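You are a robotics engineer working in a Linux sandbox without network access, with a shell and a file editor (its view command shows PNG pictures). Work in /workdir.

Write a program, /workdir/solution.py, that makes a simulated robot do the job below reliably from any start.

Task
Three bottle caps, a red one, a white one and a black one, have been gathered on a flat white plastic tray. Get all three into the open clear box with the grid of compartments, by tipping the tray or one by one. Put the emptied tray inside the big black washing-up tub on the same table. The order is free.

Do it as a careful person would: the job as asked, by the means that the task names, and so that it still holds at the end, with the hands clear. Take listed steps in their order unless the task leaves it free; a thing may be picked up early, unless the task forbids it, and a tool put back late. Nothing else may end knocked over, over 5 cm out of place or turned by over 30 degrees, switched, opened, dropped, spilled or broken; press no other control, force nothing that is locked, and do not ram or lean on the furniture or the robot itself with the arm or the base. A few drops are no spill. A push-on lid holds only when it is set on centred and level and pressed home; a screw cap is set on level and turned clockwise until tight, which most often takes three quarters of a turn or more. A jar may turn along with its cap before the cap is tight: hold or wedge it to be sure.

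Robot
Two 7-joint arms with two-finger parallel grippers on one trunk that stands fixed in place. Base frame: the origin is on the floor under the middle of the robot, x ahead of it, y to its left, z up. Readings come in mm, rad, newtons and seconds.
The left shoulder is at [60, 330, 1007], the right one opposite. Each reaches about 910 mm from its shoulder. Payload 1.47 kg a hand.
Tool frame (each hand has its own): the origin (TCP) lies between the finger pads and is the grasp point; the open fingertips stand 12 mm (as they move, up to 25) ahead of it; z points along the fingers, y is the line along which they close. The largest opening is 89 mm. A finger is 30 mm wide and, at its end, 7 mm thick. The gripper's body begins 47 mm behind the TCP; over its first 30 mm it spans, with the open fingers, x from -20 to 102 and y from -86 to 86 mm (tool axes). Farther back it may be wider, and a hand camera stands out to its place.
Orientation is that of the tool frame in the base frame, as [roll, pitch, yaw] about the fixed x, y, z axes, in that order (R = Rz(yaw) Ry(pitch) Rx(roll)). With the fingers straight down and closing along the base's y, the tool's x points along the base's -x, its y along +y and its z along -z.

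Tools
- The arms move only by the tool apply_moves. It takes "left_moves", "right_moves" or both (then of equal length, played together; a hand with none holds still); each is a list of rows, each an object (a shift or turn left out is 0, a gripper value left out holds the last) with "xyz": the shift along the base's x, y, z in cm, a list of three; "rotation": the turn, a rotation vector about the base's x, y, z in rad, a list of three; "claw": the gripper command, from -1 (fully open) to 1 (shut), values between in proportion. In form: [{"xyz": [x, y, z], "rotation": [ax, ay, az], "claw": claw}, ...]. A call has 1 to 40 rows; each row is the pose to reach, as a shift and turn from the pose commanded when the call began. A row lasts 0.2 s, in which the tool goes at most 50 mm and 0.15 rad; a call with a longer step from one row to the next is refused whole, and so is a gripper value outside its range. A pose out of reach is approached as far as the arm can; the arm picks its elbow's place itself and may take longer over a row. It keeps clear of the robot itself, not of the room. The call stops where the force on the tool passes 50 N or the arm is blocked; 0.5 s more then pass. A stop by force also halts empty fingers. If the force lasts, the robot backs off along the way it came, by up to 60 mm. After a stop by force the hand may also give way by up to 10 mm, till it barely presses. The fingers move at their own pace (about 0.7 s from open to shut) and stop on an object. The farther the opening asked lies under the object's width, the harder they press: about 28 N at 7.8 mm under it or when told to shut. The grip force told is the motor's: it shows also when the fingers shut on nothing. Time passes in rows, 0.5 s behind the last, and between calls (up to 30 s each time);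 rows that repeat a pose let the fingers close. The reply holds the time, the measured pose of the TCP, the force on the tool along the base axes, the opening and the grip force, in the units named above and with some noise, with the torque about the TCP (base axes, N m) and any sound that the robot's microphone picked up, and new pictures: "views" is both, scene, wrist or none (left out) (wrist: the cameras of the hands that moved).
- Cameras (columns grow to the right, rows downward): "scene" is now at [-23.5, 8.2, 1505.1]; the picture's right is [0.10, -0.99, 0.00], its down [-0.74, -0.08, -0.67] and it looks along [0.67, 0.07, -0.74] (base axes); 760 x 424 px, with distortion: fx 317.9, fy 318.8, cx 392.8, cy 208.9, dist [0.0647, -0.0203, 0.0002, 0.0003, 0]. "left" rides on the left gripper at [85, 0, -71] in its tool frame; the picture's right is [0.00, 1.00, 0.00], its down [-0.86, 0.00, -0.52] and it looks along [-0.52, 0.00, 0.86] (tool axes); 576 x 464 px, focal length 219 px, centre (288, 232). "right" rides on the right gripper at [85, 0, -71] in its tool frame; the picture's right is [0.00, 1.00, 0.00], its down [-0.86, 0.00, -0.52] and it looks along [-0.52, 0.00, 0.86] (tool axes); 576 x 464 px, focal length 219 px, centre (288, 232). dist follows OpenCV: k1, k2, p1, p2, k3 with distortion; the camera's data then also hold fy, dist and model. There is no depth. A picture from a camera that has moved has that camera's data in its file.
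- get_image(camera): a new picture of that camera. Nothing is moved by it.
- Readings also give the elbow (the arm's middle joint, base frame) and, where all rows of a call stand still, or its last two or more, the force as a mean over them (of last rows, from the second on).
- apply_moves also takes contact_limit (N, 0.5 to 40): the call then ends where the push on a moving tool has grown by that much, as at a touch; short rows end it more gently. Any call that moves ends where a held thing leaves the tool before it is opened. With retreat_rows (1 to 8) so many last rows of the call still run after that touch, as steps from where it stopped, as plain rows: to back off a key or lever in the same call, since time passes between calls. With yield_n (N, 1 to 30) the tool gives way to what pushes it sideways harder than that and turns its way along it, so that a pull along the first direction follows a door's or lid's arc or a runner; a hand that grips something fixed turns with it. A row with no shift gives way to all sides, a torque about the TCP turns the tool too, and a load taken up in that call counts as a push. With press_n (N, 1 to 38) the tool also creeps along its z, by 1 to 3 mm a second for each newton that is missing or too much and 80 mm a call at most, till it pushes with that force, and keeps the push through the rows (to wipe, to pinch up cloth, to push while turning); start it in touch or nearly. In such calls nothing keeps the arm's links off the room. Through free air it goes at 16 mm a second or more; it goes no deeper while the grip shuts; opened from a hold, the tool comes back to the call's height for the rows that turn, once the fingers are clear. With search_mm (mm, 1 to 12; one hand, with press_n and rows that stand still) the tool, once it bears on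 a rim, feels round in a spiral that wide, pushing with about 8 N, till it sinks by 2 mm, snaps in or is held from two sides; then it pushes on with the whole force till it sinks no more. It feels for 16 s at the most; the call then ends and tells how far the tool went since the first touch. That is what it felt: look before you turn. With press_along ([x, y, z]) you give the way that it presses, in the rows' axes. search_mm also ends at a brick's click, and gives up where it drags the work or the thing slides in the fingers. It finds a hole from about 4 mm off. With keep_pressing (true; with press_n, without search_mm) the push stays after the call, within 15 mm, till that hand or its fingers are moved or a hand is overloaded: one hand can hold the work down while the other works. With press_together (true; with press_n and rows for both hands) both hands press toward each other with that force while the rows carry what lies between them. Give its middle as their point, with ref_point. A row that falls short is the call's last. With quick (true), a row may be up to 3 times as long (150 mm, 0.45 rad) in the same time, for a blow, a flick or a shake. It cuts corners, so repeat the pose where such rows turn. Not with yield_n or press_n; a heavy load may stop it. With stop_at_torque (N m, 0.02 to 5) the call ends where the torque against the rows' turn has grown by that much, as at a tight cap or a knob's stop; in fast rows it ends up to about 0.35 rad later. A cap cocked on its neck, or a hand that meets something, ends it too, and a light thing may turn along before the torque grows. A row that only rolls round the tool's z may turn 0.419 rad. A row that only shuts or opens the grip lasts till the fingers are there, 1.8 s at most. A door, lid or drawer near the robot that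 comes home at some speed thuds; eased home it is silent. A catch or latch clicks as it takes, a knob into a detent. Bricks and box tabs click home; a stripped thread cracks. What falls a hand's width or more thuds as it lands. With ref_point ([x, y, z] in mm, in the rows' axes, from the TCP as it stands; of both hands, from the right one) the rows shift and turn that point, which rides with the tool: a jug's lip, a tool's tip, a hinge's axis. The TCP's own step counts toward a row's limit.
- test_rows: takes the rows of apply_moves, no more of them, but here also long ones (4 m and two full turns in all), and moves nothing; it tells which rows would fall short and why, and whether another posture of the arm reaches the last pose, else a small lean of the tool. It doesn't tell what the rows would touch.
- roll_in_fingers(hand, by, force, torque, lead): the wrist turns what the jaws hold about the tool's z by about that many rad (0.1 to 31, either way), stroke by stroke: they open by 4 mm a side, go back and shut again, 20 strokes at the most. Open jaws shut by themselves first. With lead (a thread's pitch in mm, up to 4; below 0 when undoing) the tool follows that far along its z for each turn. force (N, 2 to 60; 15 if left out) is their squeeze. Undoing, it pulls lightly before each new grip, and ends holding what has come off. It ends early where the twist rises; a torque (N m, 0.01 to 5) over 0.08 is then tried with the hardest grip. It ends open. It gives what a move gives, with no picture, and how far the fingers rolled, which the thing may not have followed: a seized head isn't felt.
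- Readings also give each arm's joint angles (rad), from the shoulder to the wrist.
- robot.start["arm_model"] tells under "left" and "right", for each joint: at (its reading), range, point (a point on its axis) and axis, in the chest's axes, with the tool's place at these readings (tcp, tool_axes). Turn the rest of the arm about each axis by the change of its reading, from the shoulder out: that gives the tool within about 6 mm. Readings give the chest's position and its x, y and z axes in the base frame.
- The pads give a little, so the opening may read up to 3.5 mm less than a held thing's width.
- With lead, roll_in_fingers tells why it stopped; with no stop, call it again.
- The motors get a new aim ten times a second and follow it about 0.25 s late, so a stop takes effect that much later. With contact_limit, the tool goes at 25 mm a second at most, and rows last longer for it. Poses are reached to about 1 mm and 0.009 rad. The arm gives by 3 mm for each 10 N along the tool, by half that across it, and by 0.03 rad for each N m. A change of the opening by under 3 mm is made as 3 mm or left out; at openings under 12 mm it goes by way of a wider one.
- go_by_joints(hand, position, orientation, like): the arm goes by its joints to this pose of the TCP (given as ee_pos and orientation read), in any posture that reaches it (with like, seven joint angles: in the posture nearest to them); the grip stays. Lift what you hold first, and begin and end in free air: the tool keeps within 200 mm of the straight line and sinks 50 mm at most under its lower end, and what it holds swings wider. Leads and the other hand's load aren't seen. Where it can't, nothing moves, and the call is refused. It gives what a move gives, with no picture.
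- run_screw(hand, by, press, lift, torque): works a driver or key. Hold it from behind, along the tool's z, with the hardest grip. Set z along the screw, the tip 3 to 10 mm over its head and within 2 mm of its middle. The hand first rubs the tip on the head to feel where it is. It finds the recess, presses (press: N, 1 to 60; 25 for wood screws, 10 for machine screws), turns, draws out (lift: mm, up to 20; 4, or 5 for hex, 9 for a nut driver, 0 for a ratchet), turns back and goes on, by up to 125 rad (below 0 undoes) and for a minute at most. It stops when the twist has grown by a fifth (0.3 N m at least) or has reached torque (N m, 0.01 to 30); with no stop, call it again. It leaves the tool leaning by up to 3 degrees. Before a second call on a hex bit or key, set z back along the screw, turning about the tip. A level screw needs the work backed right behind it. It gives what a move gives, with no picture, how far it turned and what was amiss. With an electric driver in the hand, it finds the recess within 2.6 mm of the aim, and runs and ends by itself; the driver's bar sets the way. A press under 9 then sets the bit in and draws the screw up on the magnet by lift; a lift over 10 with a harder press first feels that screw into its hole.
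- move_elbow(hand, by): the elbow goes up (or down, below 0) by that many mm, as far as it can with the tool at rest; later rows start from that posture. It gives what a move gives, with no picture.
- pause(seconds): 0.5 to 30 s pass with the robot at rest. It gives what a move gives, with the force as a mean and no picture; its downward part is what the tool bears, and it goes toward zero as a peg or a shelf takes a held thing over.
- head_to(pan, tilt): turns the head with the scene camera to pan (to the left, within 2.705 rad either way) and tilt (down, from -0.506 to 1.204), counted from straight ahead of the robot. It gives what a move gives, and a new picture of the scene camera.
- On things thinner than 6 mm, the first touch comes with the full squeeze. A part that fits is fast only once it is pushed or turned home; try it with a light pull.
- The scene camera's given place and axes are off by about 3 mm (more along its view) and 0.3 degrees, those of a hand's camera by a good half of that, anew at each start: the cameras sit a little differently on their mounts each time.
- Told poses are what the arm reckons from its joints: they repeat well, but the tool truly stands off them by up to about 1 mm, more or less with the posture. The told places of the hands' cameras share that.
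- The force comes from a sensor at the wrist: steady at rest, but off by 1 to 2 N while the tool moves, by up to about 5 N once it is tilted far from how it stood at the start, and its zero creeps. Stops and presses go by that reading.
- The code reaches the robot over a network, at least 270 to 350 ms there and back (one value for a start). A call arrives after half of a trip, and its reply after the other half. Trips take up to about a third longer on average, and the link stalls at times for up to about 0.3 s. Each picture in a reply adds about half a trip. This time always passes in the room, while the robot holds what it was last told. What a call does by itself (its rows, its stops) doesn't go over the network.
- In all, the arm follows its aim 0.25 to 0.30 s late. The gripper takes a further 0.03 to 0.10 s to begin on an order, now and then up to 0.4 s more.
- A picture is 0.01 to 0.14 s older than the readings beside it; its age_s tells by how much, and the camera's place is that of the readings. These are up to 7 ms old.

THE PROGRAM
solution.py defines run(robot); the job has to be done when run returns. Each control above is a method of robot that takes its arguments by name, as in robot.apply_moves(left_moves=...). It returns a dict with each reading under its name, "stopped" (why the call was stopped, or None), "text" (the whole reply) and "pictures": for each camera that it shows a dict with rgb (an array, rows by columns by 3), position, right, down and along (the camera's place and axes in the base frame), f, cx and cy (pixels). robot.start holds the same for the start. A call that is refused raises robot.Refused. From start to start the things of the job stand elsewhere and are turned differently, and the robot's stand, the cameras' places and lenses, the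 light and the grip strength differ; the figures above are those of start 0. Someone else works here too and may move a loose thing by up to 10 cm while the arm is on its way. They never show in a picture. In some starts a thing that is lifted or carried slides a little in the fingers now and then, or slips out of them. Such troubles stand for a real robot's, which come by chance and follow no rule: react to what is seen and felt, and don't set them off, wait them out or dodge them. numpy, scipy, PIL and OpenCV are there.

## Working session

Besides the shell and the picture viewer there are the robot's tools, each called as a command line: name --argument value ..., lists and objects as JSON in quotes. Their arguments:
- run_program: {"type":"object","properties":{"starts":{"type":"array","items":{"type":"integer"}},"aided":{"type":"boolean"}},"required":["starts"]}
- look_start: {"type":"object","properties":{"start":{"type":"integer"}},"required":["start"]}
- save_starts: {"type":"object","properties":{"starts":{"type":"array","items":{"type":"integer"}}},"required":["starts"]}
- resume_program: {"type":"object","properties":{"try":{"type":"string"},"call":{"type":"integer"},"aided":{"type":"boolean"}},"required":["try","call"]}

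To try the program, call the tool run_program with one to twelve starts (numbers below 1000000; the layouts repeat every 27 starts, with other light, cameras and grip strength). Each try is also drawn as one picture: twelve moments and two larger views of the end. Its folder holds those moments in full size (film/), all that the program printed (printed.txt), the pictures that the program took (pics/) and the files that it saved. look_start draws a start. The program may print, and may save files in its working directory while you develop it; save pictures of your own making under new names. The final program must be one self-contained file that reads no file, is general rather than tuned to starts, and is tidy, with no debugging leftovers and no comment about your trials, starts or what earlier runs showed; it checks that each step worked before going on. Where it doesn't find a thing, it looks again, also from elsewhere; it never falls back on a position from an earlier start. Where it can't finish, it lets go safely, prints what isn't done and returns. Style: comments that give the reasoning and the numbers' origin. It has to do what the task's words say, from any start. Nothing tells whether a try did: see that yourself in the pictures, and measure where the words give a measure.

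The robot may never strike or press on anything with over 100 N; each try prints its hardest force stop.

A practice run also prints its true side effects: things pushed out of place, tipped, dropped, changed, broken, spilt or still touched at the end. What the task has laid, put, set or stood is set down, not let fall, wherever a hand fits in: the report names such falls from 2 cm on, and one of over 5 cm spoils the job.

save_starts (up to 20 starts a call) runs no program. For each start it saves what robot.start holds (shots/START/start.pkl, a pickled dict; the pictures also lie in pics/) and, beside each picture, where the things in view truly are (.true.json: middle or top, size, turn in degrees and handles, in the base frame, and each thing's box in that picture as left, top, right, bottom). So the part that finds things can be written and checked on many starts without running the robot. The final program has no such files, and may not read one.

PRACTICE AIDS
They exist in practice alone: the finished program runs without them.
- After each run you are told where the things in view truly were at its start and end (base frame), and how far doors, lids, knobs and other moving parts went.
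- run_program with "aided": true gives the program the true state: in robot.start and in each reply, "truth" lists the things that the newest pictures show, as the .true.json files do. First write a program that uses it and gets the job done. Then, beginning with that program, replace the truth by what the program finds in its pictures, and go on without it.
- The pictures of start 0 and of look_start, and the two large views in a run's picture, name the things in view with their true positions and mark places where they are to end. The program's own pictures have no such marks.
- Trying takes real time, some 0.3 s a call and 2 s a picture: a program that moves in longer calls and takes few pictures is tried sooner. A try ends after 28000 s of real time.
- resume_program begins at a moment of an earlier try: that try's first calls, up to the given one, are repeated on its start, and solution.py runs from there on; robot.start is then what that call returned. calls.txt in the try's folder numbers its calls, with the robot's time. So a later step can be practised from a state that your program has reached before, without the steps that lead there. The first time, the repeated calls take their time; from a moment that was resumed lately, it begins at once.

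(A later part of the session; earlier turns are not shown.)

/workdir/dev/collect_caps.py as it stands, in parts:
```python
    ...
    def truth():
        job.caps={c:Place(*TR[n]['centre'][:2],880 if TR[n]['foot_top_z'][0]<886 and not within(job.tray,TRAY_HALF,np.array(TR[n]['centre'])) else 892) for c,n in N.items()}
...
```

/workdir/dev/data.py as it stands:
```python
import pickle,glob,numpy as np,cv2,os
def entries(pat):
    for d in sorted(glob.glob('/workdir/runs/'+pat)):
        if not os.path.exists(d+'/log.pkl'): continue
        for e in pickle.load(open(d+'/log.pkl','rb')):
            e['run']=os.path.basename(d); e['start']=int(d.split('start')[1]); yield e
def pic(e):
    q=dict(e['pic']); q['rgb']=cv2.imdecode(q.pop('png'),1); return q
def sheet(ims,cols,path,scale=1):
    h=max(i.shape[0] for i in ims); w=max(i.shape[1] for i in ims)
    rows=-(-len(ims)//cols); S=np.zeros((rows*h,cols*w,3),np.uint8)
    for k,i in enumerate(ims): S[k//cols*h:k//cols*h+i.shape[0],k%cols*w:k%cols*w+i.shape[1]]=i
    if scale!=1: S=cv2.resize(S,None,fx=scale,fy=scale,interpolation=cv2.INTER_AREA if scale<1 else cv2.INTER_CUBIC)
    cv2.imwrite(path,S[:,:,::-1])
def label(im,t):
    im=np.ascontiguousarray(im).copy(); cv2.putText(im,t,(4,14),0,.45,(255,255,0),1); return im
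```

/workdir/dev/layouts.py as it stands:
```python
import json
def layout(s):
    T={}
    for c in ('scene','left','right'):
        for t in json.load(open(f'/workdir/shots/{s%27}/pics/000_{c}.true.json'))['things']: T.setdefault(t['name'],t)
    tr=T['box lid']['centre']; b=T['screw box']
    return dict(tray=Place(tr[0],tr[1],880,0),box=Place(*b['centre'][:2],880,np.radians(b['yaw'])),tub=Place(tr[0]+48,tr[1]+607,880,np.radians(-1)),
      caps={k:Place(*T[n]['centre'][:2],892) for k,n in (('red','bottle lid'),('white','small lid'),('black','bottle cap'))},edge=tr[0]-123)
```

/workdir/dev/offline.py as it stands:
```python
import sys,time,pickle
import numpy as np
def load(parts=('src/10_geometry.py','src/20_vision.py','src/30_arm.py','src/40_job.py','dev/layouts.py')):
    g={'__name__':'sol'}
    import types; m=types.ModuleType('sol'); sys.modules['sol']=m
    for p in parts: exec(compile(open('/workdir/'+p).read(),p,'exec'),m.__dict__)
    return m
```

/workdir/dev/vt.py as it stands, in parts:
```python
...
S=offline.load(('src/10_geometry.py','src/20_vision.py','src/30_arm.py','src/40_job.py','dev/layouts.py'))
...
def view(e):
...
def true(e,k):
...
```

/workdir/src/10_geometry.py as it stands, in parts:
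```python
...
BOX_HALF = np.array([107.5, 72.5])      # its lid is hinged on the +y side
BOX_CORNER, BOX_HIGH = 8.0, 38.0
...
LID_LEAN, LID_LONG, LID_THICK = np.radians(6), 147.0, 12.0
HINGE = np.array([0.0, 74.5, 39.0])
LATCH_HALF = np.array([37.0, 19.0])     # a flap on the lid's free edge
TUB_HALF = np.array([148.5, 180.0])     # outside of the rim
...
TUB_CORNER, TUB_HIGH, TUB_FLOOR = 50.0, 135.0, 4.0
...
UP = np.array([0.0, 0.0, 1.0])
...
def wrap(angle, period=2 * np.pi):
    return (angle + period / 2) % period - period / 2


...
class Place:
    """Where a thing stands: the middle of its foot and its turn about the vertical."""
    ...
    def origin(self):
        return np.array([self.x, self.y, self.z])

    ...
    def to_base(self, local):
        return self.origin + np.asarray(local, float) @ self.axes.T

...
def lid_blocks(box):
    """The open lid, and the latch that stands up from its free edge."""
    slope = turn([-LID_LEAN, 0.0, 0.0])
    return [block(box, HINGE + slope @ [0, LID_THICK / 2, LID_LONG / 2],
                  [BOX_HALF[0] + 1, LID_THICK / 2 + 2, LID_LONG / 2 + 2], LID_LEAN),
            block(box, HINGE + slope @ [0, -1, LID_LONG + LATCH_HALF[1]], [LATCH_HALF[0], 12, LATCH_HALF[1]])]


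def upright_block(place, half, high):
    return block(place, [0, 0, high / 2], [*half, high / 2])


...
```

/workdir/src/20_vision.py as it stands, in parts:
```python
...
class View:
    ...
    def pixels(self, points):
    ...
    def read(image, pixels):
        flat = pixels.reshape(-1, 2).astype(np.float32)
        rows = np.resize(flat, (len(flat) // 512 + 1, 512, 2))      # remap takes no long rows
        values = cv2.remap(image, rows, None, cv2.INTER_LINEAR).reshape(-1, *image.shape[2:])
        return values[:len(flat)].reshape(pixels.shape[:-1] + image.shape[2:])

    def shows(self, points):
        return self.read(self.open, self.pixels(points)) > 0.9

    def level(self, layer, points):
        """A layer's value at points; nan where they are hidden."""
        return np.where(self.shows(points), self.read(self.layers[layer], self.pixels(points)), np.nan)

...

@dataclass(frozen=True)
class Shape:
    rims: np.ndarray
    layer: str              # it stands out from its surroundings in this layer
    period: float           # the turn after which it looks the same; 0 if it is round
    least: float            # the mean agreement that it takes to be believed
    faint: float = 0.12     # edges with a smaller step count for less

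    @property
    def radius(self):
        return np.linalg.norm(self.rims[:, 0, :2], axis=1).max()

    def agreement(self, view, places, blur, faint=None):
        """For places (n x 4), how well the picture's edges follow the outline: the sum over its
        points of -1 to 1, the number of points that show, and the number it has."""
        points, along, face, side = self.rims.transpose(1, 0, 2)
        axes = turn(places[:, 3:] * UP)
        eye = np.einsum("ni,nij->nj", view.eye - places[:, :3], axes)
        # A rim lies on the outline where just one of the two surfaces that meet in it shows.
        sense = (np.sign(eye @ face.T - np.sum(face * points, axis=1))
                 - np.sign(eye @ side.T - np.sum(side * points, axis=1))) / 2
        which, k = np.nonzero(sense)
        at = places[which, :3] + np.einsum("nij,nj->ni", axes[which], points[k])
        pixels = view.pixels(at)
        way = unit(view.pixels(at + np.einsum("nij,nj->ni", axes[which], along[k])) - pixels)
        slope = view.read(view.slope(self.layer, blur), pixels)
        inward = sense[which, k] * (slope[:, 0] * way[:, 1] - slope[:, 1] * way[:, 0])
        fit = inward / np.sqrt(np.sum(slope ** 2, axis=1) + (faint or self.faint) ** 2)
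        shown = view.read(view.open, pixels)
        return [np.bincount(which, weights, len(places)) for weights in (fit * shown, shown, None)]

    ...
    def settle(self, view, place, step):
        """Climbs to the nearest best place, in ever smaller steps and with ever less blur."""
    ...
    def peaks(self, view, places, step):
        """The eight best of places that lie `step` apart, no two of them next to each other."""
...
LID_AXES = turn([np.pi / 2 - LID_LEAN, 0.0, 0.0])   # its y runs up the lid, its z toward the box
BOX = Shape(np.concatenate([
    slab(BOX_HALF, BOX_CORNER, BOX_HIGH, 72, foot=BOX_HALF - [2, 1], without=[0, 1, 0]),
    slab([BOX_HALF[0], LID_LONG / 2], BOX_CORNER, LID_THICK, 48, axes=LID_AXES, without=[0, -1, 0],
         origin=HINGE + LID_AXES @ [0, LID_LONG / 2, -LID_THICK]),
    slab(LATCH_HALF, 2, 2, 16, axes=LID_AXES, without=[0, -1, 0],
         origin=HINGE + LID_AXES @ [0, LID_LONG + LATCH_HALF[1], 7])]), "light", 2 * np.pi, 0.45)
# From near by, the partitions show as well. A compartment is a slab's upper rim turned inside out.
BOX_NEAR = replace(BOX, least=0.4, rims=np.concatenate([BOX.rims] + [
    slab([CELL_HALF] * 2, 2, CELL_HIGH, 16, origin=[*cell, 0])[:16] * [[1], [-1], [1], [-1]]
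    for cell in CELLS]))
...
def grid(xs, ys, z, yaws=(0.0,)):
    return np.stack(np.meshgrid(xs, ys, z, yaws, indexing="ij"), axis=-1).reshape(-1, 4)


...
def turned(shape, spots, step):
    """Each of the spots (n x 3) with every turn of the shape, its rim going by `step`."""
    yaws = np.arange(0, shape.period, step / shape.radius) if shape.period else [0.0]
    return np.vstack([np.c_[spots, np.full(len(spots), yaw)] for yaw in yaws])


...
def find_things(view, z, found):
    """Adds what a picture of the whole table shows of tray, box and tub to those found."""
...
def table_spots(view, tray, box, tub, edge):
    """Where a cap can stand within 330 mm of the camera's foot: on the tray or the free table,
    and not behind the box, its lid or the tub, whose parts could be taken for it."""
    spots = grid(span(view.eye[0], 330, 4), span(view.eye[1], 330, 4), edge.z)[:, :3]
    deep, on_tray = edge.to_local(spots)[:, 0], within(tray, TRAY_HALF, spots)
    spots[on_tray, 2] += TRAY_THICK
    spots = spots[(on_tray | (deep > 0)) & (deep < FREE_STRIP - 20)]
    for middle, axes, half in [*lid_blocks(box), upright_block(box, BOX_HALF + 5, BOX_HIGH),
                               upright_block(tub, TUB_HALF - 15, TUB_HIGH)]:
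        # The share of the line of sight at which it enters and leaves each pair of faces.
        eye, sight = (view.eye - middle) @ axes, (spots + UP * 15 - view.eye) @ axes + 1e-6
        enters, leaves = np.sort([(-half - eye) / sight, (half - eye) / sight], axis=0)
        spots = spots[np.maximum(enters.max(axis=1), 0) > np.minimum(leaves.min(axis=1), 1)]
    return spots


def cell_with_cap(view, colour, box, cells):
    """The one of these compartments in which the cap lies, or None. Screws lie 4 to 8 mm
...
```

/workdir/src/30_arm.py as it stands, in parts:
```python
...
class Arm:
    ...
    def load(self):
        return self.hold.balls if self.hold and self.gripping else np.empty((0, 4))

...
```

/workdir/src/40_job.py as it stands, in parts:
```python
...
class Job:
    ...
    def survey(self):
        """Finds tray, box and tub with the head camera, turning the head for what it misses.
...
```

View /workdir/runs/020_start200/film.png

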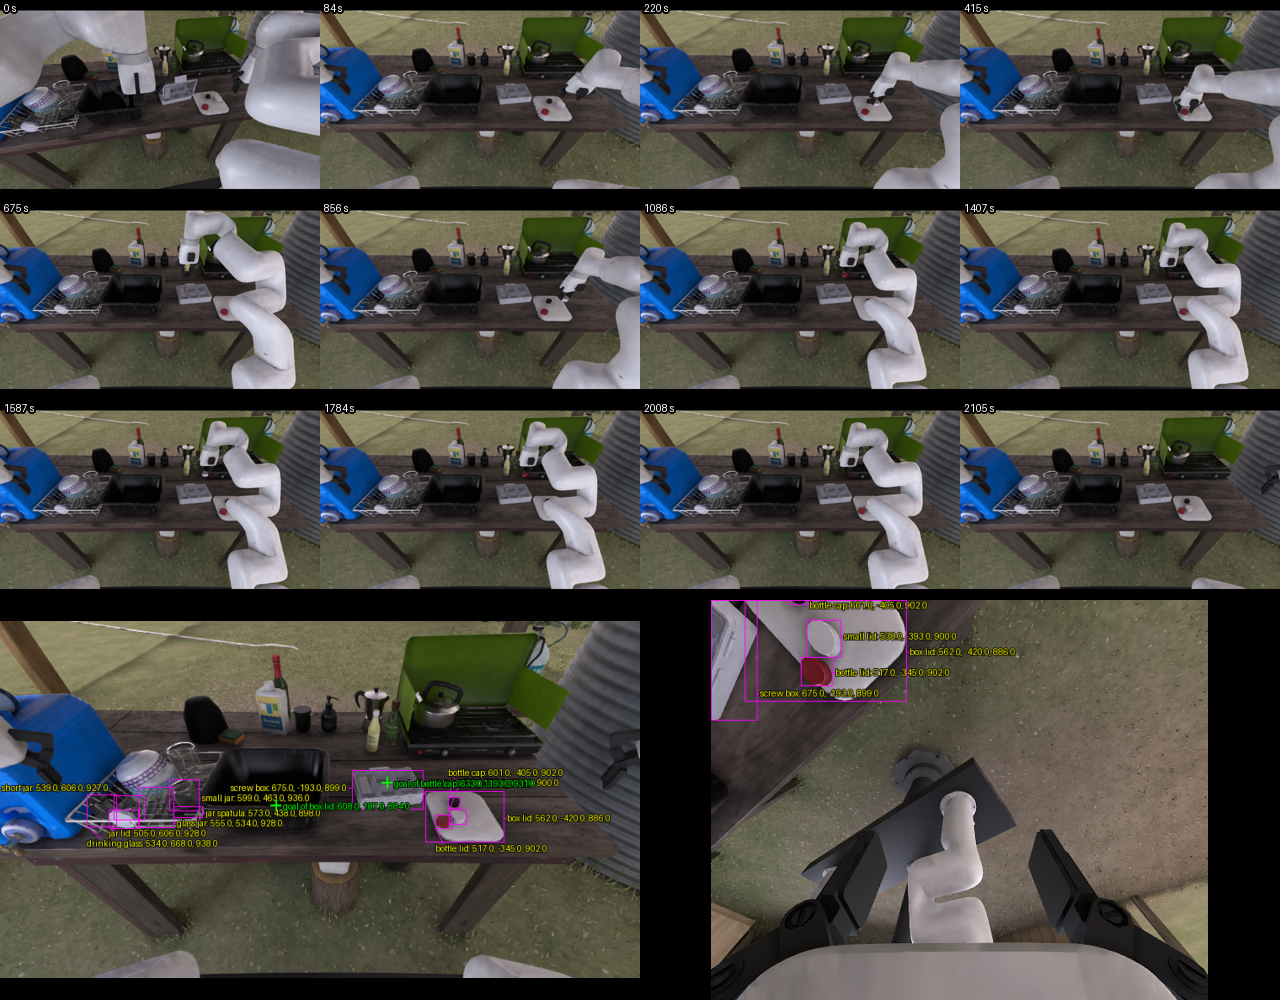

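```bash
cd /workdir && cat dev/vt.py; cat > /tmp/b1.py <<'E'
import sys; sys.path.insert(0,'/workdir/dev')
from vt import *
import vt
e=[e for e in entries('020_start200') if e['n']==4][0]
v=view(e)
S.DEBUG=True
f=S.find_things(v,880.,{})
print(f)
print(e['truth']['screw box'])
im=pic(e)['rgb']
b=f['box']
px=v.pixels(b.origin); x,y=px.astype(int)
crop=im[y-70:y+40,x-70:x+70]
c1=cv2.resize(crop,None,fx=5,fy=5,interpolation=cv2.INTER_CUBIC); c2=c1.copy()
for q in v.pixels(b.to_base(S.BOX.rims[:,0])): cv2.circle(c2,(int((q[0]-x+70+.5)*5),int((q[1]-y+70+.5)*5)),2,(255,0,0),-1)
sheet([c1,c2],2,'/tmp/o.png')
E
python3 /tmp/b1.py
```

```text
import sys; sys.path.insert(0,'/workdir/dev')
from data import *
import offline,time
from scipy.spatial.transform import Rotation as Rot
S=offline.load(('src/10_geometry.py','src/20_vision.py','src/30_arm.py','src/40_job.py','dev/layouts.py'))
np.set_printoptions(precision=1,suppress=True,linewidth=200)
NAMES=dict(red='bottle lid',white='small lid',black='bottle cap')
def view(e):
    rd=e['rd']
    if e['cam']!='scene':
        h=e['cam']; p=np.array(rd[h+'_ee_pos']); R=Rot.from_euler('xyz',rd[h+'_orientation']).as_matrix(); w=rd[h+'_width']
        b=S.sight_balls(w)
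        if rd[h+'_grasp_force']>5: b=np.vstack([b,[0,0,S.tip_ahead(w)-3,.6*w]])
        hid=np.c_[p+b[:,:3]@R.T,b[:,3]]
    else:
        arms=[S.Arm(None,h,rd) for h in('left','right')]
        if arms[0].gripping:
            rim=S.tray_balls(S.TRAY_HALF); arms[0].hold=S.Hold(np.c_[(rim[:,:3]-S.grip_point(S.TRAY_HALF))@S.hand_level(np.radians(38)),rim[:,3]],None,0,None)
        hid=np.vstack([a.bulk() for a in arms])
    return S.View(pic(e),hid)
def true(e,k):
    T=e['truth']
    if k=='tray': t=T['box lid']; return S.Place(*t['centre'][:2],880,np.radians(t['yaw']+90))
    if k=='box': t=T['screw box']; return S.Place(*t['centre'][:2],880,np.radians(t['yaw']))
    if k=='tub':
        if 'wash tub' in T: t=T['wash tub']; return S.Place(*t['top'][:2],880,np.radians(t['yaw']+90))
        return S.layout(e['start'])['tub']
    if k=='edge': return S.Place(S.layout(e['start'])['edge'],0,880)
    t=T[NAMES[k]]; return S.Place(*t['centre'][:2],t['foot_top_z'][0])
def err(a,b,period):
    return 'NONE' if a is None else f"{a.x-b.x:5.1f} {a.y-b.y:5.1f} {np.degrees(S.wrap(a.yaw-b.yaw,period or 1)):5.1f}"
def draw(v,im,shape,pl,col,k=1):
    pts,al,face,side=shape.rims.transpose(1,0,2); eye=pl.to_local(v.eye)
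    m=np.sign(((eye-pts)*face).sum(1))!=np.sign(((eye-pts)*side).sum(1))
    for q in v.pixels(pl.to_base(pts[m])): cv2.circle(im,(int((q[0]+.5)*k),int((q[1]+.5)*k)),1,col,-1)
    [ 566.4 -421.5  880.    -0. ] 0.97 1.0 0.573 True
    [ 575.4 -430.5  880.     1.6] 0.38 1.0 -0.024 True
    [ 710.4 -177.8  880.     0.1] 0.58 1.0 0.185 True
    [ 566.4 -421.5  880.    -0. ] 0.97 1.0 0.573 True
    [824.  712.5 880.    1.3] 0.44 1.0 0.042 True
    [759.1 565.5 880.    1.5] 0.52 1.0 0.117 True
    [757.6 721.5 880.    1.6] 0.52 1.0 0.116 True
    [765.5 712.5 880.    2.6] 0.49 1.0 0.093 True
    [ 680.4 -193.5  880.     1.7] 0.54 1.0 0.136 True
    [ 711.1 -155.6  880.     3.2] 0.58 1.0 0.178 True
    [ 711.1 -155.6  880.     3.2] 0.58 1.0 0.178 True
    [685.2 515.2 880.    0.2] 0.38 1.0 -0.023 True
    [ 713.8 -692.6  880.     3.2] 0.39 0.99 -0.006 True
    [ 719.  -230.6  880.     6.3] 0.4 1.0 0.003 True
    [861.9 650.2 880.    2.1] 0.43 1.0 0.031 True
    [ 654.9 -176.2  880.     3.4] 0.34 1.0 -0.055 True
    [614.8 193.1 880.   -0. ] 0.84 1.0 0.445 True
    [589.6 202.5 880.    1.6] 0.52 1.0 0.117 True
    [485.  197.6 880.    3.1] 0.55 1.0 0.147 True
    [614.8 193.1 880.   -0. ] 0.84 1.0 0.445 True
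    [614.8 193.1 880.    3.1] 0.84 1.0 0.445 True
    [588.9 164.2 880.    1.5] 0.51 1.0 0.114 True
    [614.8 165.  880.   -0. ] 0.49 1.0 0.094 True
    [571.2 189.  880.    1.9] 0.43 1.0 0.026 True
{'tray': Place(x=np.float64(566.375), y=np.float64(-421.5), z=np.float64(880.0), yaw=np.float64(-0.006092305674592577)), 'box': Place(x=np.float64(711.125), y=np.float64(-155.625), z=np.float64(880.0), yaw=np.float64(3.224906672729034)), 'tub': Place(x=np.float64(614.75), y=np.float64(193.125), z=np.float64(880.0), yaw=np.float64(-0.02117588163002877))}
{'name': 'screw box', 'centre': [674.0, -194.0, 899.0], 'size': [215.0, 149.0, 38.0], 'yaw': 98.0, 'tilt': 0, 'foot_top_z': [880.0, 918.0]}
```

View /tmp/o.png

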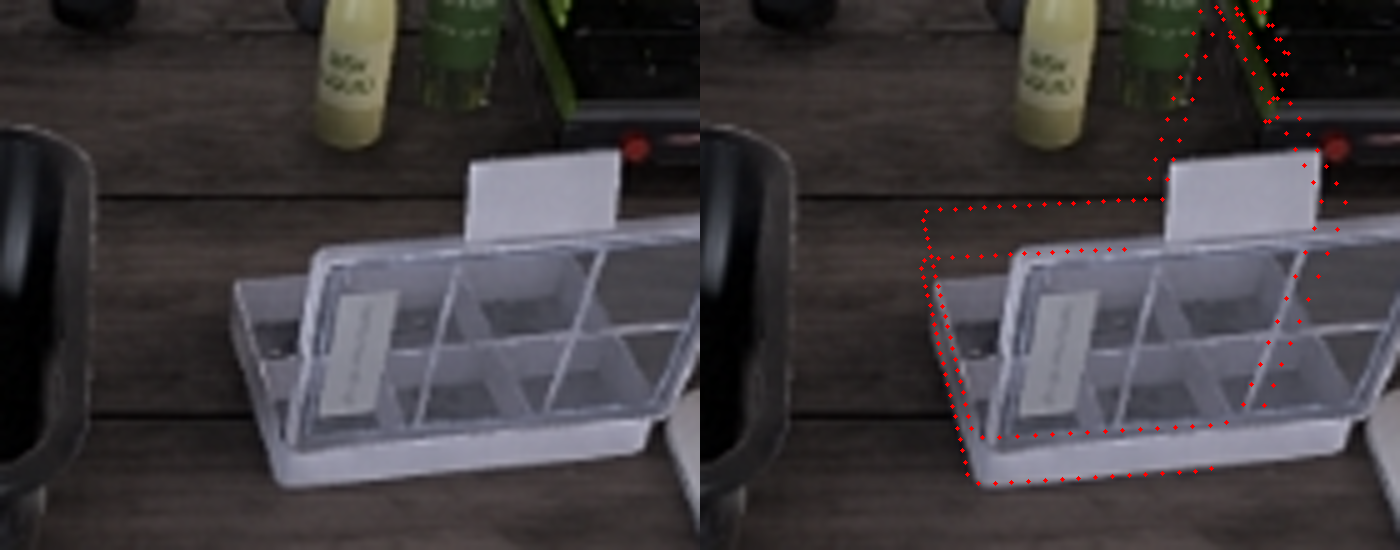

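```bash
cd /workdir && cat > /tmp/b2.py <<'E'
# cache the survey pictures (head, first hand look) with the true box from any aided run of the same layout
import sys; sys.path.insert(0,'/workdir/dev')
from vt import *
out=[]; truth={}
for e in entries('0*'):
    if 'screw box' in e['truth'] and e['start']%27 not in truth and e['n']<8: truth[e['start']%27]=true(e,'box')
    if e['cam']=='scene' and e['why'][0]=='survey' and e['n']<9: out.append(e)
    elif e['cam']=='right' and e['why'][:3]==['look_down_at','look_at_tray','survey'] and e['n']<12: out.append(e)
print(len(out),sorted(truth))
pickle.dump(out,open('/tmp/survey.pkl','wb'))
print(S.layout(200))
import collections; print(sorted(collections.Counter(e['start']%27 for e in out if e['cam']=='scene').items()))
E
python3 /tmp/b2.py; cat dev/layouts.py | head -30; ls shots | wc -l
```

```text
126 [0, 1, 2, 3, 4, 5, 6, 7, 8, 9, 10, 11, 12, 13, 14, 15, 16, 17, 18, 20, 22, 26]
{'tray': Place(x=560.0, y=-420.0, z=880, yaw=0), 'box': Place(x=674.0, y=-194.0, z=880, yaw=np.float64(1.710422666954443)), 'tub': Place(x=608.0, y=187.0, z=880, yaw=np.float64(-0.017453292519943295)), 'caps': {'red': Place(x=508.0, y=-363.0, z=892, yaw=0.0), 'white': Place(x=569.0, y=-481.0, z=892, yaw=0.0), 'black': Place(x=600.0, y=-420.0, z=892, yaw=0.0)}, 'edge': 437.0}
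[(0, 4), (1, 2), (2, 3), (3, 3), (4, 4), (5, 3), (6, 2), (7, 2), (8, 2), (9, 2), (10, 2), (11, 3), (12, 3), (13, 3), (14, 3), (15, 3), (16, 3), (17, 3), (18, 2), (19, 3), (20, 3), (21, 3), (22, 5), (23, 2), (24, 2), (25, 1), (26, 3)]
import json
def layout(s):
    T={}
    for c in ('scene','left','right'):
        for t in json.load(open(f'/workdir/shots/{s%27}/pics/000_{c}.true.json'))['things']: T.setdefault(t['name'],t)
    tr=T['box lid']['centre']; b=T['screw box']
    return dict(tray=Place(tr[0],tr[1],880,0),box=Place(*b['centre'][:2],880,np.radians(b['yaw'])),tub=Place(tr[0]+48,tr[1]+607,880,np.radians(-1)),
      caps={k:Place(*T[n]['centre'][:2],892) for k,n in (('red','bottle lid'),('white','small lid'),('black','bottle cap'))},edge=tr[0]-123)
27
```

```bash
cd /workdir && cat > /tmp/b3.py <<'E'
import sys; sys.path.insert(0,'/workdir/dev')
from vt import *
from multiprocessing import Pool
E=[e for e in pickle.load(open('/tmp/survey.pkl','rb')) if e['cam']=='scene']
def cands(e):
    v=view(e); z=880.; step=12.
    L=S.layout(e['start'])
    spots=S.grid(np.arange(380,1000,step),np.arange(-750,750,step),z)[:,:3]; spots=spots[v.shows(spots)]
    smooth=v.read(cv2.medianBlur(v.layers['light'],5),v.pixels(spots)); table=np.median(smooth)
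    likely=(smooth>table+.15)&(np.linalg.norm(spots-L['tray'].origin,axis=1)>150)
    pl=S.turned(S.BOX,spots[likely],1.5*step)
    P=list(S.BOX.peaks(v,pl,step))
    near=pl[np.linalg.norm(pl[:,:2]-L['box'].origin[:2],axis=1)<130]
    P+=list(S.BOX.peaks(v,near,step))
    P.append(S.BOX.settle(v,np.r_[L['box'].origin,L['box'].yaw],4.))
    return table,P
with Pool(2) as p: R=p.map(cands,E)
pickle.dump(R,open('/tmp/cands.pkl','wb'))
E
time python3 /tmp/b3.py
cat > /tmp/b4.py <<'E'
import sys; sys.path.insert(0,'/workdir/dev')
from vt import *
E=[e for e in pickle.load(open('/tmp/survey.pkl','rb')) if e['cam']=='scene']; R=pickle.load(open('/tmp/cands.pkl','rb'))
body=S.grid(np.arange(-96,97,16),np.arange(-60,61,15),20.)[:,:3]
latch=np.array([S.HINGE+S.LID_AXES@[u,S.LID_LONG+w,7] for u in(-24,-8,8,24) for w in(12,19,26)])
rows=[]
for e,(table,P) in zip(E,R):
    v=view(e); b=S.layout(e['start'])['box']; P=np.array(P)
    ok=(np.linalg.norm(P[:,:2]-b.origin[:2],axis=1)<22)&(np.abs(S.wrap(P[:,3]-b.yaw))<.15)
    out=[]
    for sh in(S.BOX,S.BOX_NEAR):
        f,s,c=sh.agreement(v,P,1.); r=f/s; out.append(r)
    fill=np.array([np.mean(v.level('light',S.Place(*p).to_base(body))>table+.15) for p in P])
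    lat=np.array([np.mean(v.level('light',S.Place(*p).to_base(latch))>table+.3) for p in P])
    t=np.argmax(np.where(ok,out[0],-9)); fl=[np.argmax(np.where(ok,-9,r)) for r in out]
    rows.append((out[0][t]-out[0][fl[0]],f"{e['start']%27:2d} {e['start']:3d} in8 {ok[:8].any():d} BOX {out[0][t]:.2f}/{out[0][fl[0]]:.2f} NEAR {out[1][t]:.2f}/{out[1][fl[1]]:.2f} fill {fill[t]:.2f}/{fill[fl[0]]:.2f} latch {lat[t]:.2f}/{lat[fl[0]]:.2f} err {P[t,0]-b.x:.0f} {P[t,1]-b.y:.0f} {np.degrees(S.wrap(P[t,3]-b.yaw)):.0f} yaw {np.degrees(b.yaw):.0f}"))
for m,r in sorted(rows): print(f"{m:5.2f}",r)
E
python3 /tmp/b4.py
```

```text
-0.04 11 200 in8 1 BOX 0.54/0.58 NEAR 0.49/0.48 fill 0.98/0.86 latch 1.00/0.00 err 6 0 0 yaw 98
 0.04 11  11 in8 1 BOX 0.60/0.57 NEAR 0.54/0.48 fill 0.98/0.97 latch 1.00/0.00 err -0 2 0 yaw 98
 0.04 11 119 in8 1 BOX 0.54/0.51 NEAR 0.51/0.48 fill 0.97/0.87 latch 1.00/0.00 err 5 4 1 yaw 98
 0.11 21 129 in8 1 BOX 0.86/0.75 NEAR 0.72/0.63 fill 0.77/0.85 latch 1.00/1.00 err 13 -2 0 yaw -165
 0.16 20 128 in8 1 BOX 0.62/0.46 NEAR 0.54/0.35 fill 1.00/0.67 latch 1.00/0.00 err -2 5 2 yaw 75
 0.16 14 122 in8 1 BOX 0.83/0.67 NEAR 0.73/0.54 fill 0.85/0.88 latch 1.00/0.83 err 9 1 0 yaw -155
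 0.16  7 115 in8 1 BOX 0.81/0.64 NEAR 0.68/0.50 fill 0.93/0.91 latch 0.83/0.75 err 8 2 1 yaw -149
 0.18 17  44 in8 1 BOX 0.80/0.63 NEAR 0.75/0.61 fill 0.89/0.61 latch 1.00/1.00 err 4 0 0 yaw -7
 0.18  4   4 in8 1 BOX 0.74/0.56 NEAR 0.67/0.44 fill 0.97/0.85 latch 1.00/1.00 err 7 -7 -0 yaw 120
 0.18  7   7 in8 1 BOX 0.78/0.60 NEAR 0.66/0.44 fill 0.84/0.84 latch 0.92/0.50 err 5 -5 0 yaw -149
 0.19 19 100 in8 1 BOX 0.82/0.62 NEAR 0.67/0.51 fill 0.81/0.87 latch 0.92/0.75 err 1 -0 0 yaw -166
 0.20  4   4 in8 1 BOX 0.73/0.54 NEAR 0.66/0.45 fill 0.97/0.84 latch 1.00/1.00 err 6 -6 0 yaw 120
 0.20 19 100 in8 1 BOX 0.82/0.62 NEAR 0.67/0.51 fill 0.81/0.85 latch 0.92/0.75 err 0 -0 0 yaw -166
 0.21 20 101 in8 1 BOX 0.63/0.42 NEAR 0.56/0.41 fill 1.00/0.97 latch 1.00/0.17 err -8 -0 1 yaw 75
 0.21 20 101 in8 1 BOX 0.63/0.42 NEAR 0.56/0.41 fill 1.00/0.97 latch 1.00/0.17 err -8 -0 1 yaw 75
 0.21  1   1 in8 1 BOX 0.79/0.58 NEAR 0.68/0.54 fill 0.95/0.95 latch 1.00/0.25 err -1 -0 -0 yaw 51
 0.21  3  30 in8 1 BOX 0.85/0.64 NEAR 0.78/0.48 fill 0.89/0.99 latch 1.00/1.00 err 7 0 0 yaw -90
 0.22 17 125 in8 1 BOX 0.80/0.58 NEAR 0.76/0.60 fill 0.85/0.73 latch 1.00/1.00 err -5 2 1 yaw -7
 0.23  0 108 in8 1 BOX 0.79/0.56 NEAR 0.73/0.51 fill 0.89/0.90 latch 0.75/0.00 err 2 -0 1 yaw 6
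 0.23  3 111 in8 1 BOX 0.85/0.62 NEAR 0.81/0.58 fill 0.91/0.99 latch 1.00/1.00 err -7 -1 0 yaw -90
 0.23  4 112 in8 1 BOX 0.76/0.53 NEAR 0.68/0.49 fill 0.97/0.83 latch 1.00/1.00 err 5 2 0 yaw 120
 0.24  4 112 in8 1 BOX 0.76/0.53 NEAR 0.68/0.49 fill 0.97/0.83 latch 1.00/1.00 err 5 2 0 yaw 120
 0.24 17 206 in8 1 BOX 0.78/0.54 NEAR 0.70/0.50 fill 0.82/0.62 latch 1.00/1.00 err -9 4 1 yaw -7
 0.24  9  36 in8 1 BOX 0.79/0.55 NEAR 0.68/0.50 fill 0.96/0.98 latch 1.00/0.00 err -3 8 1 yaw 35
 0.25 25 106 in8 1 BOX 0.83/0.59 NEAR 0.81/0.44 fill 0.83/0.96 latch 1.00/0.75 err 12 4 -1 yaw -102
 0.25  1 109 in8 1 BOX 0.80/0.56 NEAR 0.71/0.54 fill 0.95/0.95 latch 1.00/0.25 err -4 4 -0 yaw 51
 0.25 21 102 in8 1 BOX 0.88/0.63 NEAR 0.73/0.52 fill 0.86/0.75 latch 1.00/0.92 err -8 2 -0 yaw -165
 0.26  0  54 in8 1 BOX 0.82/0.56 NEAR 0.74/0.52 fill 0.85/0.80 latch 0.75/0.00 err 12 4 2 yaw 6
 0.26 18 126 in8 1 BOX 0.82/0.56 NEAR 0.70/0.50 fill 0.95/0.66 latch 1.00/0.50 err 3 1 -0 yaw 35
 0.26 21 102 in8 1 BOX 0.88/0.62 NEAR 0.74/0.53 fill 0.86/0.74 latch 1.00/0.92 err -8 2 -0 yaw -165
 0.26 22  22 in8 1 BOX 0.85/0.59 NEAR 0.78/0.55 fill 0.74/0.67 latch 0.83/0.00 err -0 -3 0 yaw 155
 0.26 22  22 in8 1 BOX 0.85/0.59 NEAR 0.77/0.55 fill 0.71/0.67 latch 0.92/0.00 err -0 -3 0 yaw 155
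 0.27 26 107 in8 1 BOX 0.84/0.58 NEAR 0.72/0.48 fill 0.88/0.47 latch 0.83/0.92 err -3 0 0 yaw 156
 0.27 19 127 in8 1 BOX 0.80/0.54 NEAR 0.68/0.49 fill 0.88/0.90 latch 0.83/0.00 err -3 -3 0 yaw -166
 0.27  0  27 in8 1 BOX 0.84/0.57 NEAR 0.74/0.49 fill 0.97/0.98 latch 0.75/0.00 err 10 0 1 yaw 6
 0.28 22 103 in8 1 BOX 0.85/0.57 NEAR 0.75/0.53 fill 0.88/0.74 latch 0.92/0.00 err -2 -2 0 yaw 155
 0.28 26  26 in8 1 BOX 0.86/0.57 NEAR 0.74/0.53 fill 0.81/0.79 latch 0.92/0.50 err 5 -3 0 yaw 156
 0.29  0  81 in8 1 BOX 0.81/0.53 NEAR 0.72/0.51 fill 0.88/0.91 latch 0.75/0.00 err 2 -2 1 yaw 6
 0.29 22 103 in8 1 BOX 0.86/0.57 NEAR 0.75/0.52 fill 0.86/0.75 latch 0.92/0.00 err -2 -2 0 yaw 155
 0.29 26 107 in8 1 BOX 0.85/0.57 NEAR 0.73/0.48 fill 0.85/0.47 latch 0.92/0.92 err -3 0 0 yaw 156
 0.29 12 201 in8 1 BOX 0.85/0.56 NEAR 0.82/0.58 fill 0.89/0.96 latch 1.00/0.00 err -0 2 0 yaw -123
 0.29 15 123 in8 1 BOX 0.82/0.53 NEAR 0.68/0.48 fill 0.92/0.92 latch 1.00/0.00 err 4 -0 -1 yaw 34
 0.29 13 202 in8 1 BOX 0.84/0.54 NEAR 0.67/0.47 fill 0.92/0.94 latch 1.00/0.00 err 11 -0 0 yaw 27
 0.29  3  57 in8 1 BOX 0.88/0.59 NEAR 0.83/0.52 fill 0.89/1.00 latch 1.00/1.00 err 12 4 0 yaw -90
 0.29 18 207 in8 1 BOX 0.81/0.51 NEAR 0.66/0.46 fill 0.93/0.95 latch 1.00/0.00 err 1 1 -1 yaw 35
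 0.30 22 130 in8 1 BOX 0.84/0.54 NEAR 0.73/0.51 fill 0.91/0.70 latch 0.92/0.00 err -0 2 0 yaw 155
 0.30 15  42 in8 1 BOX 0.82/0.53 NEAR 0.69/0.49 fill 0.97/0.97 latch 1.00/0.00 err 6 4 -0 yaw 34
 0.30  5  59 in8 1 BOX 0.80/0.49 NEAR 0.70/0.48 fill 0.90/0.84 latch 1.00/0.00 err 0 -5 -0 yaw 26
 0.31 14  14 in8 1 BOX 0.83/0.52 NEAR 0.68/0.41 fill 0.85/0.84 latch 0.92/0.83 err 9 1 -1 yaw -155
 0.31  5 113 in8 1 BOX 0.81/0.50 NEAR 0.72/0.51 fill 0.92/0.84 latch 1.00/0.00 err 2 2 0 yaw 26
 0.31 15 204 in8 1 BOX 0.83/0.52 NEAR 0.69/0.49 fill 0.94/0.94 latch 1.00/0.00 err 8 -4 -1 yaw 34
 0.31 13  40 in8 1 BOX 0.81/0.49 NEAR 0.66/0.45 fill 0.94/0.84 latch 1.00/0.58 err -8 10 -0 yaw 27
 0.32 23 131 in8 1 BOX 0.81/0.49 NEAR 0.70/0.41 fill 0.80/0.62 latch 0.92/0.00 err 12 -6 -0 yaw -164
 0.33  2   2 in8 1 BOX 0.87/0.54 NEAR 0.82/0.44 fill 1.00/0.97 latch 1.00/1.00 err -6 4 1 yaw -89
 0.33  5  32 in8 1 BOX 0.80/0.48 NEAR 0.71/0.47 fill 0.85/0.82 latch 0.92/0.00 err -5 3 0 yaw 26
 0.33  9 117 in8 1 BOX 0.86/0.53 NEAR 0.78/0.57 fill 0.95/0.96 latch 1.00/0.00 err -2 0 0 yaw 35
 0.33  2 110 in8 1 BOX 0.87/0.54 NEAR 0.83/0.50 fill 0.90/0.96 latch 1.00/1.00 err 6 5 1 yaw -89
 0.33 10 118 in8 1 BOX 0.86/0.53 NEAR 0.71/0.37 fill 0.95/0.97 latch 1.00/0.17 err 8 2 -0 yaw -59
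 0.34 13 121 in8 1 BOX 0.83/0.50 NEAR 0.68/0.46 fill 0.94/0.74 latch 1.00/1.00 err 4 -6 -1 yaw 27
 0.34 23 104 in8 1 BOX 0.84/0.50 NEAR 0.77/0.47 fill 0.82/0.65 latch 1.00/0.83 err -1 0 0 yaw -164
 0.35 16 205 in8 1 BOX 0.93/0.58 NEAR 0.87/0.56 fill 0.85/0.85 latch 1.00/0.08 err 1 -2 -0 yaw -9
 0.35  6  33 in8 1 BOX 0.88/0.53 NEAR 0.84/0.51 fill 0.83/0.84 latch 1.00/0.00 err 10 -5 -0 yaw -1
 0.35 10  37 in8 1 BOX 0.88/0.53 NEAR 0.72/0.37 fill 0.97/1.00 latch 1.00/0.67 err 8 3 -0 yaw -59
 0.35  2  56 in8 1 BOX 0.90/0.55 NEAR 0.83/0.47 fill 0.91/0.91 latch 1.00/1.00 err 7 -2 0 yaw -89
 0.36 24 132 in8 1 BOX 0.93/0.57 NEAR 0.82/0.57 fill 0.91/0.97 latch 1.00/0.67 err -2 1 -0 yaw 177
 0.37 14 203 in8 1 BOX 0.83/0.46 NEAR 0.71/0.44 fill 0.86/0.66 latch 0.92/0.92 err -2 4 -0 yaw -155
 0.37 12  39 in8 1 BOX 0.87/0.50 NEAR 0.81/0.38 fill 0.92/0.97 latch 1.00/0.92 err 0 -4 -0 yaw -123
 0.38 16  43 in8 1 BOX 0.92/0.54 NEAR 0.88/0.59 fill 0.81/0.86 latch 1.00/0.58 err 4 6 0 yaw -9
 0.38 12 120 in8 1 BOX 0.85/0.47 NEAR 0.78/0.45 fill 0.94/0.96 latch 1.00/0.83 err -0 1 -0 yaw -123
 0.38  8  35 in8 1 BOX 0.93/0.55 NEAR 0.86/0.53 fill 0.91/0.71 latch 1.00/1.00 err -6 -3 -0 yaw -6
 0.38 16 124 in8 1 BOX 0.94/0.56 NEAR 0.90/0.56 fill 0.81/0.83 latch 1.00/0.58 err 3 -2 -0 yaw -9
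 0.40  8 116 in8 1 BOX 0.93/0.53 NEAR 0.87/0.58 fill 0.88/0.74 latch 1.00/0.50 err 7 -0 -0 yaw -6
 0.42  6 114 in8 1 BOX 0.93/0.52 NEAR 0.85/0.50 fill 0.79/0.64 latch 1.00/0.92 err 8 -2 0 yaw -1
 0.43 24 105 in8 1 BOX 0.93/0.50 NEAR 0.82/0.44 fill 0.92/0.93 latch 1.00/0.25 err 7 -4 -0 yaw 177
real	6m40.214s
user	13m7.198s
sys	0m3.878s
```

```bash
cd /workdir && python3 - <<'E'
p='src/20_vision.py'; s=open(p).read()
s=s.replace('''@dataclass(frozen=True)
class Shape:
''','''def sight_through(eye, points, middle, axes, half):
    """Where lines of sight enter and leave a block, as shares of the way from the eye to the
    points. A line that misses the block leaves before it enters."""
    eye, sight = (eye - middle) @ axes, (points - eye) @ axes + 1e-6
    near, far = (-half - eye) / sight, (half - eye) / sight
    return np.minimum(near, far).max(axis=-1), np.maximum(near, far).min(axis=-1)


@dataclass(frozen=True)
class Shape:
''')
s=s.replace('''    faint: float = 0.12     # edges with a smaller step count for less
''','''    parts: tuple = ()       # blocks just inside its parts; where these overlap, rims show no step
''')
s=s.replace('''    def agreement(self, view, places, blur, faint=None):
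        """For places (n x 4), how well the picture's edges follow the outline: the sum over its
        points of -1 to 1, the number of points that show, and the number it has."""''','''    def agreement(self, view, places, blur, faint=0.12):
        """For places (n x 4), how well the picture's edges follow the outline: the sum over its
        points of -1 to 1, the number of points that show, and the number it has. Edges with
        a step under `faint` count for less."""''')
s=s.replace("(faint or self.faint) ** 2","faint ** 2")
s=s.replace('''        which, k = np.nonzero(sense)
''','''        which, k = np.nonzero(sense)
        for part in self.parts:
            misses = np.greater(*sight_through(eye[which], points[k], *part))
            which, k = which[misses], k[misses]
''')
old=s[s.index("    for middle, axes, half in [*lid_blocks(box), upright_block(box, BOX_HALF + 5"):s.index("    return spots\n\n\ndef cell_with_cap")]
s=s.replace(old,'''    for thing in [*lid_blocks(box), upright_block(box, BOX_HALF + 5, BOX_HIGH),
                  upright_block(tub, TUB_HALF - 15, TUB_HIGH)]:
        enters, leaves = sight_through(view.eye, spots + UP * 15, *thing)
        spots = spots[np.maximum(enters, 0) > np.minimum(leaves, 1)]
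''')
s=s.replace('''         origin=HINGE + LID_AXES @ [0, LID_LONG + LATCH_HALF[1], 7])]), "light", 2 * np.pi, 0.45)''',
'''         origin=HINGE + LID_AXES @ [0, LID_LONG + LATCH_HALF[1], 7])]), "light", 2 * np.pi, 0.45,
    parts=((UP * BOX_HIGH / 2, np.eye(3), np.r_[BOX_HALF - 5, BOX_HIGH / 2 - 2]),
           (HINGE + LID_AXES @ [0, LID_LONG / 2, -LID_THICK / 2], LID_AXES,
            np.array([BOX_HALF[0] - 3, LID_LONG / 2 - 3, LID_THICK / 2 - 1])),
           (HINGE + LID_AXES @ [0, LID_LONG + LATCH_HALF[1], 8], LID_AXES, np.r_[LATCH_HALF - 2, 0.5])))''')
s=s.replace("BOX_NEAR = replace(BOX, least=0.4, rims","BOX_NEAR = replace(BOX, least=0.4, parts=(), rims")
open(p,'w').write(s)
E
cat > /tmp/b5.py <<'E'
import sys; sys.path.insert(0,'/workdir/dev')
from vt import *
A=pickle.load(open('/tmp/survey.pkl','rb'))
E=[e for e in A if e['cam']=='scene']; R=pickle.load(open('/tmp/cands.pkl','rb'))
H={}
for e in A:
    if e['cam']=='right': H.setdefault(e['run'],e)
latch=np.array([S.HINGE+S.LID_AXES@[u,S.LID_LONG+w,7] for u in(-24,-8,8,24) for w in(12,19,26)])
rows=[]
for e,(table,P) in zip(E,R):
    v=view(e); b=S.layout(e['start'])['box']; P=np.array([S.BOX.settle(v,p,4.) for p in P])
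    ok=(np.linalg.norm(P[:,:2]-b.origin[:2],axis=1)<22)&(np.abs(S.wrap(P[:,3]-b.yaw))<.15)
    f,s,c=S.BOX.agreement(v,P,1.); r=f/s
    t=np.argmax(np.where(ok,r,-9)); fl=np.argmax(np.where(ok,-9,r))
    lat=np.array([np.mean(v.level('light',S.Place(*p).to_base(latch))>table+.3) for p in P])
    fl2=np.argmax(np.where(ok|(lat<.4),-9,r))
    txt=f"{e['start']%27:2d} {e['start']:3d} BOX {r[t]:.2f}/{r[fl]:.2f} latch {lat[t]:.2f} {r[fl2]:.2f} n {c[t]}/{c[fl]} err {P[t,0]-b.x:.0f} {P[t,1]-b.y:.0f} {np.degrees(S.wrap(P[t,3]-b.yaw)):.0f}"
    if e['run'] in H:
        h=view(H[e['run']]); Q=np.array([S.BOX_NEAR.settle(h,p,6.) for p in P[[t,fl]]]); f2,s2,c2=S.BOX_NEAR.agreement(h,Q,1.)
        txt+=f" hand {f2[0]/max(s2[0],1):.2f}/{f2[1]/max(s2[1],1):.2f} shown {s2[0]/c2[0]:.2f}/{s2[1]/c2[1]:.2f} err {Q[0,0]-b.x:.0f} {Q[0,1]-b.y:.0f}"
    rows.append((r[t]-r[fl],txt))
rows.sort()
for m,r in rows[:26]+rows[26::4]: print(f"{m:5.2f}",r)
E
time python3 /tmp/b5.py
```

```text
 0.13  0 108 BOX 0.79/0.65 latch 0.75 0.56 n 108/87 err 2 -0 1 hand 0.85/0.69 shown 0.33/0.31 err -2 1
 0.16 21 129 BOX 0.91/0.76 latch 1.00 0.76 n 86/87 err 12 -2 -0 hand 0.68/0.42 shown 0.30/0.17 err 5 -12
 0.18  1   1 BOX 0.82/0.63 latch 1.00 0.51 n 70/89 err -0 -1 0
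 0.19  0  54 BOX 0.82/0.63 latch 0.75 0.47 n 108/86 err 12 4 2 hand 0.85/0.71 shown 0.36/0.33 err 0 3
 0.20  0  81 BOX 0.81/0.61 latch 0.75 0.52 n 108/87 err 2 -2 1 hand 0.90/0.73 shown 0.33/0.30 err 2 7
 0.21 17  44 BOX 0.86/0.65 latch 1.00 0.65 n 90/87 err 4 0 1
 0.22  4   4 BOX 0.80/0.57 latch 1.00 0.57 n 72/88 err 6 -6 1
 0.22 13 202 BOX 0.82/0.59 latch 1.00 0.54 n 71/90 err 10 -1 0 hand 0.90/0.68 shown 0.38/0.38 err -1 2
 0.23  1 109 BOX 0.83/0.60 latch 1.00 0.42 n 71/89 err -3 5 -1 hand 0.85/0.70 shown 0.53/0.47 err -1 2
 0.23 22  22 BOX 0.85/0.62 latch 0.92 0.44 n 85/85 err -0 -3 0
 0.23  4   4 BOX 0.78/0.55 latch 1.00 0.54 n 72/89 err 7 -7 1
 0.23 18 126 BOX 0.84/0.61 latch 1.00 0.61 n 71/90 err 3 1 -0 hand 0.87/0.00 shown 0.50/0.00 err -3 -1
 0.24 22  22 BOX 0.85/0.61 latch 0.92 0.50 n 85/85 err -0 -3 0
 0.24 11 200 BOX 0.81/0.57 latch 1.00 0.41 n 57/88 err 7 1 1 hand 0.62/0.51 shown 0.33/0.26 err -1 1
 0.24  7 115 BOX 0.89/0.65 latch 0.92 0.65 n 89/89 err 9 2 0 hand 0.73/0.73 shown 0.33/0.33 err 1 -6
 0.24 17 125 BOX 0.87/0.63 latch 1.00 0.63 n 89/87 err -5 3 1 hand 0.88/0.75 shown 0.45/0.31 err 2 2
 0.24  0  27 BOX 0.84/0.60 latch 0.75 0.53 n 96/87 err 10 0 1
 0.24 11  11 BOX 0.79/0.55 latch 1.00 0.52 n 58/88 err 0 3 1
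 0.24  4 112 BOX 0.78/0.54 latch 1.00 0.54 n 72/87 err 5 2 1 hand 0.58/0.22 shown 0.43/0.23 err -6 -4
 0.24  4 112 BOX 0.78/0.54 latch 1.00 0.54 n 72/87 err 5 2 1 hand 0.67/0.25 shown 0.46/0.23 err -10 -6
 0.25 15 123 BOX 0.84/0.59 latch 1.00 0.52 n 72/89 err 4 0 -1 hand 0.85/0.74 shown 0.40/0.40 err 0 -1
 0.25 14 122 BOX 0.92/0.67 latch 1.00 0.67 n 89/88 err 9 1 0 hand 0.56/0.12 shown 0.48/0.45 err 3 4
 0.26 22 130 BOX 0.84/0.58 latch 0.92 0.43 n 85/88 err -0 2 0 hand 0.67/0.39 shown 0.14/0.24 err 1 2
 0.26  5 113 BOX 0.85/0.59 latch 1.00 0.59 n 80/67 err 2 2 0 hand 0.92/0.00 shown 0.49/0.00 err -1 2
 0.27  9  36 BOX 0.83/0.57 latch 1.00 0.45 n 75/89 err -3 8 1
 0.27 15  42 BOX 0.86/0.59 latch 1.00 0.53 n 72/89 err 6 5 -1
 0.27 11 119 BOX 0.80/0.53 latch 1.00 0.43 n 58/88 err 5 4 2 hand 0.65/0.55 shown 0.34/0.26 err 1 1
 0.28  3  30 BOX 0.93/0.65 latch 1.00 0.65 n 90/91 err 8 0 0
 0.29 25 106 BOX 0.89/0.60 latch 1.00 0.60 n 90/61 err 13 4 -0 hand 0.82/0.00 shown 0.28/0.00 err 5 4
 0.29 21 102 BOX 0.94/0.65 latch 1.00 0.65 n 86/87 err -8 2 0 hand 0.80/0.26 shown 0.27/0.19 err 1 4
 0.30 21 102 BOX 0.94/0.64 latch 1.00 0.64 n 86/87 err -8 2 -0 hand 0.81/0.23 shown 0.27/0.19 err 0 4
 0.33 13 121 BOX 0.84/0.52 latch 1.00 0.50 n 71/90 err 4 -6 -1 hand 0.88/0.74 shown 0.37/0.35 err -0 3
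 0.34 16 124 BOX 0.96/0.62 latch 1.00 0.62 n 85/89 err 3 -2 -0 hand 0.90/0.80 shown 0.37/0.24 err -1 -0
 0.35 16 205 BOX 0.96/0.61 latch 1.00 0.61 n 85/89 err 1 -2 0 hand 0.92/0.80 shown 0.36/0.24 err 4 1
 0.36  2   2 BOX 0.94/0.58 latch 1.00 0.58 n 90/61 err -6 4 1
 0.36 23 131 BOX 0.90/0.54 latch 0.92 0.46 n 88/88 err 12 -6 -0 hand 0.60/0.00 shown 0.49/0.00 err 13 0
 0.37 20 101 BOX 0.85/0.48 latch 1.00 0.43 n 61/62 err -10 -0 0 hand 0.90/0.10 shown 0.43/0.25 err -0 4
 0.41  6  33 BOX 0.94/0.53 latch 1.00 0.49 n 86/108 err 10 -5 -0
real	0m25.011s
user	0m24.927s
sys	0m0.172s
```

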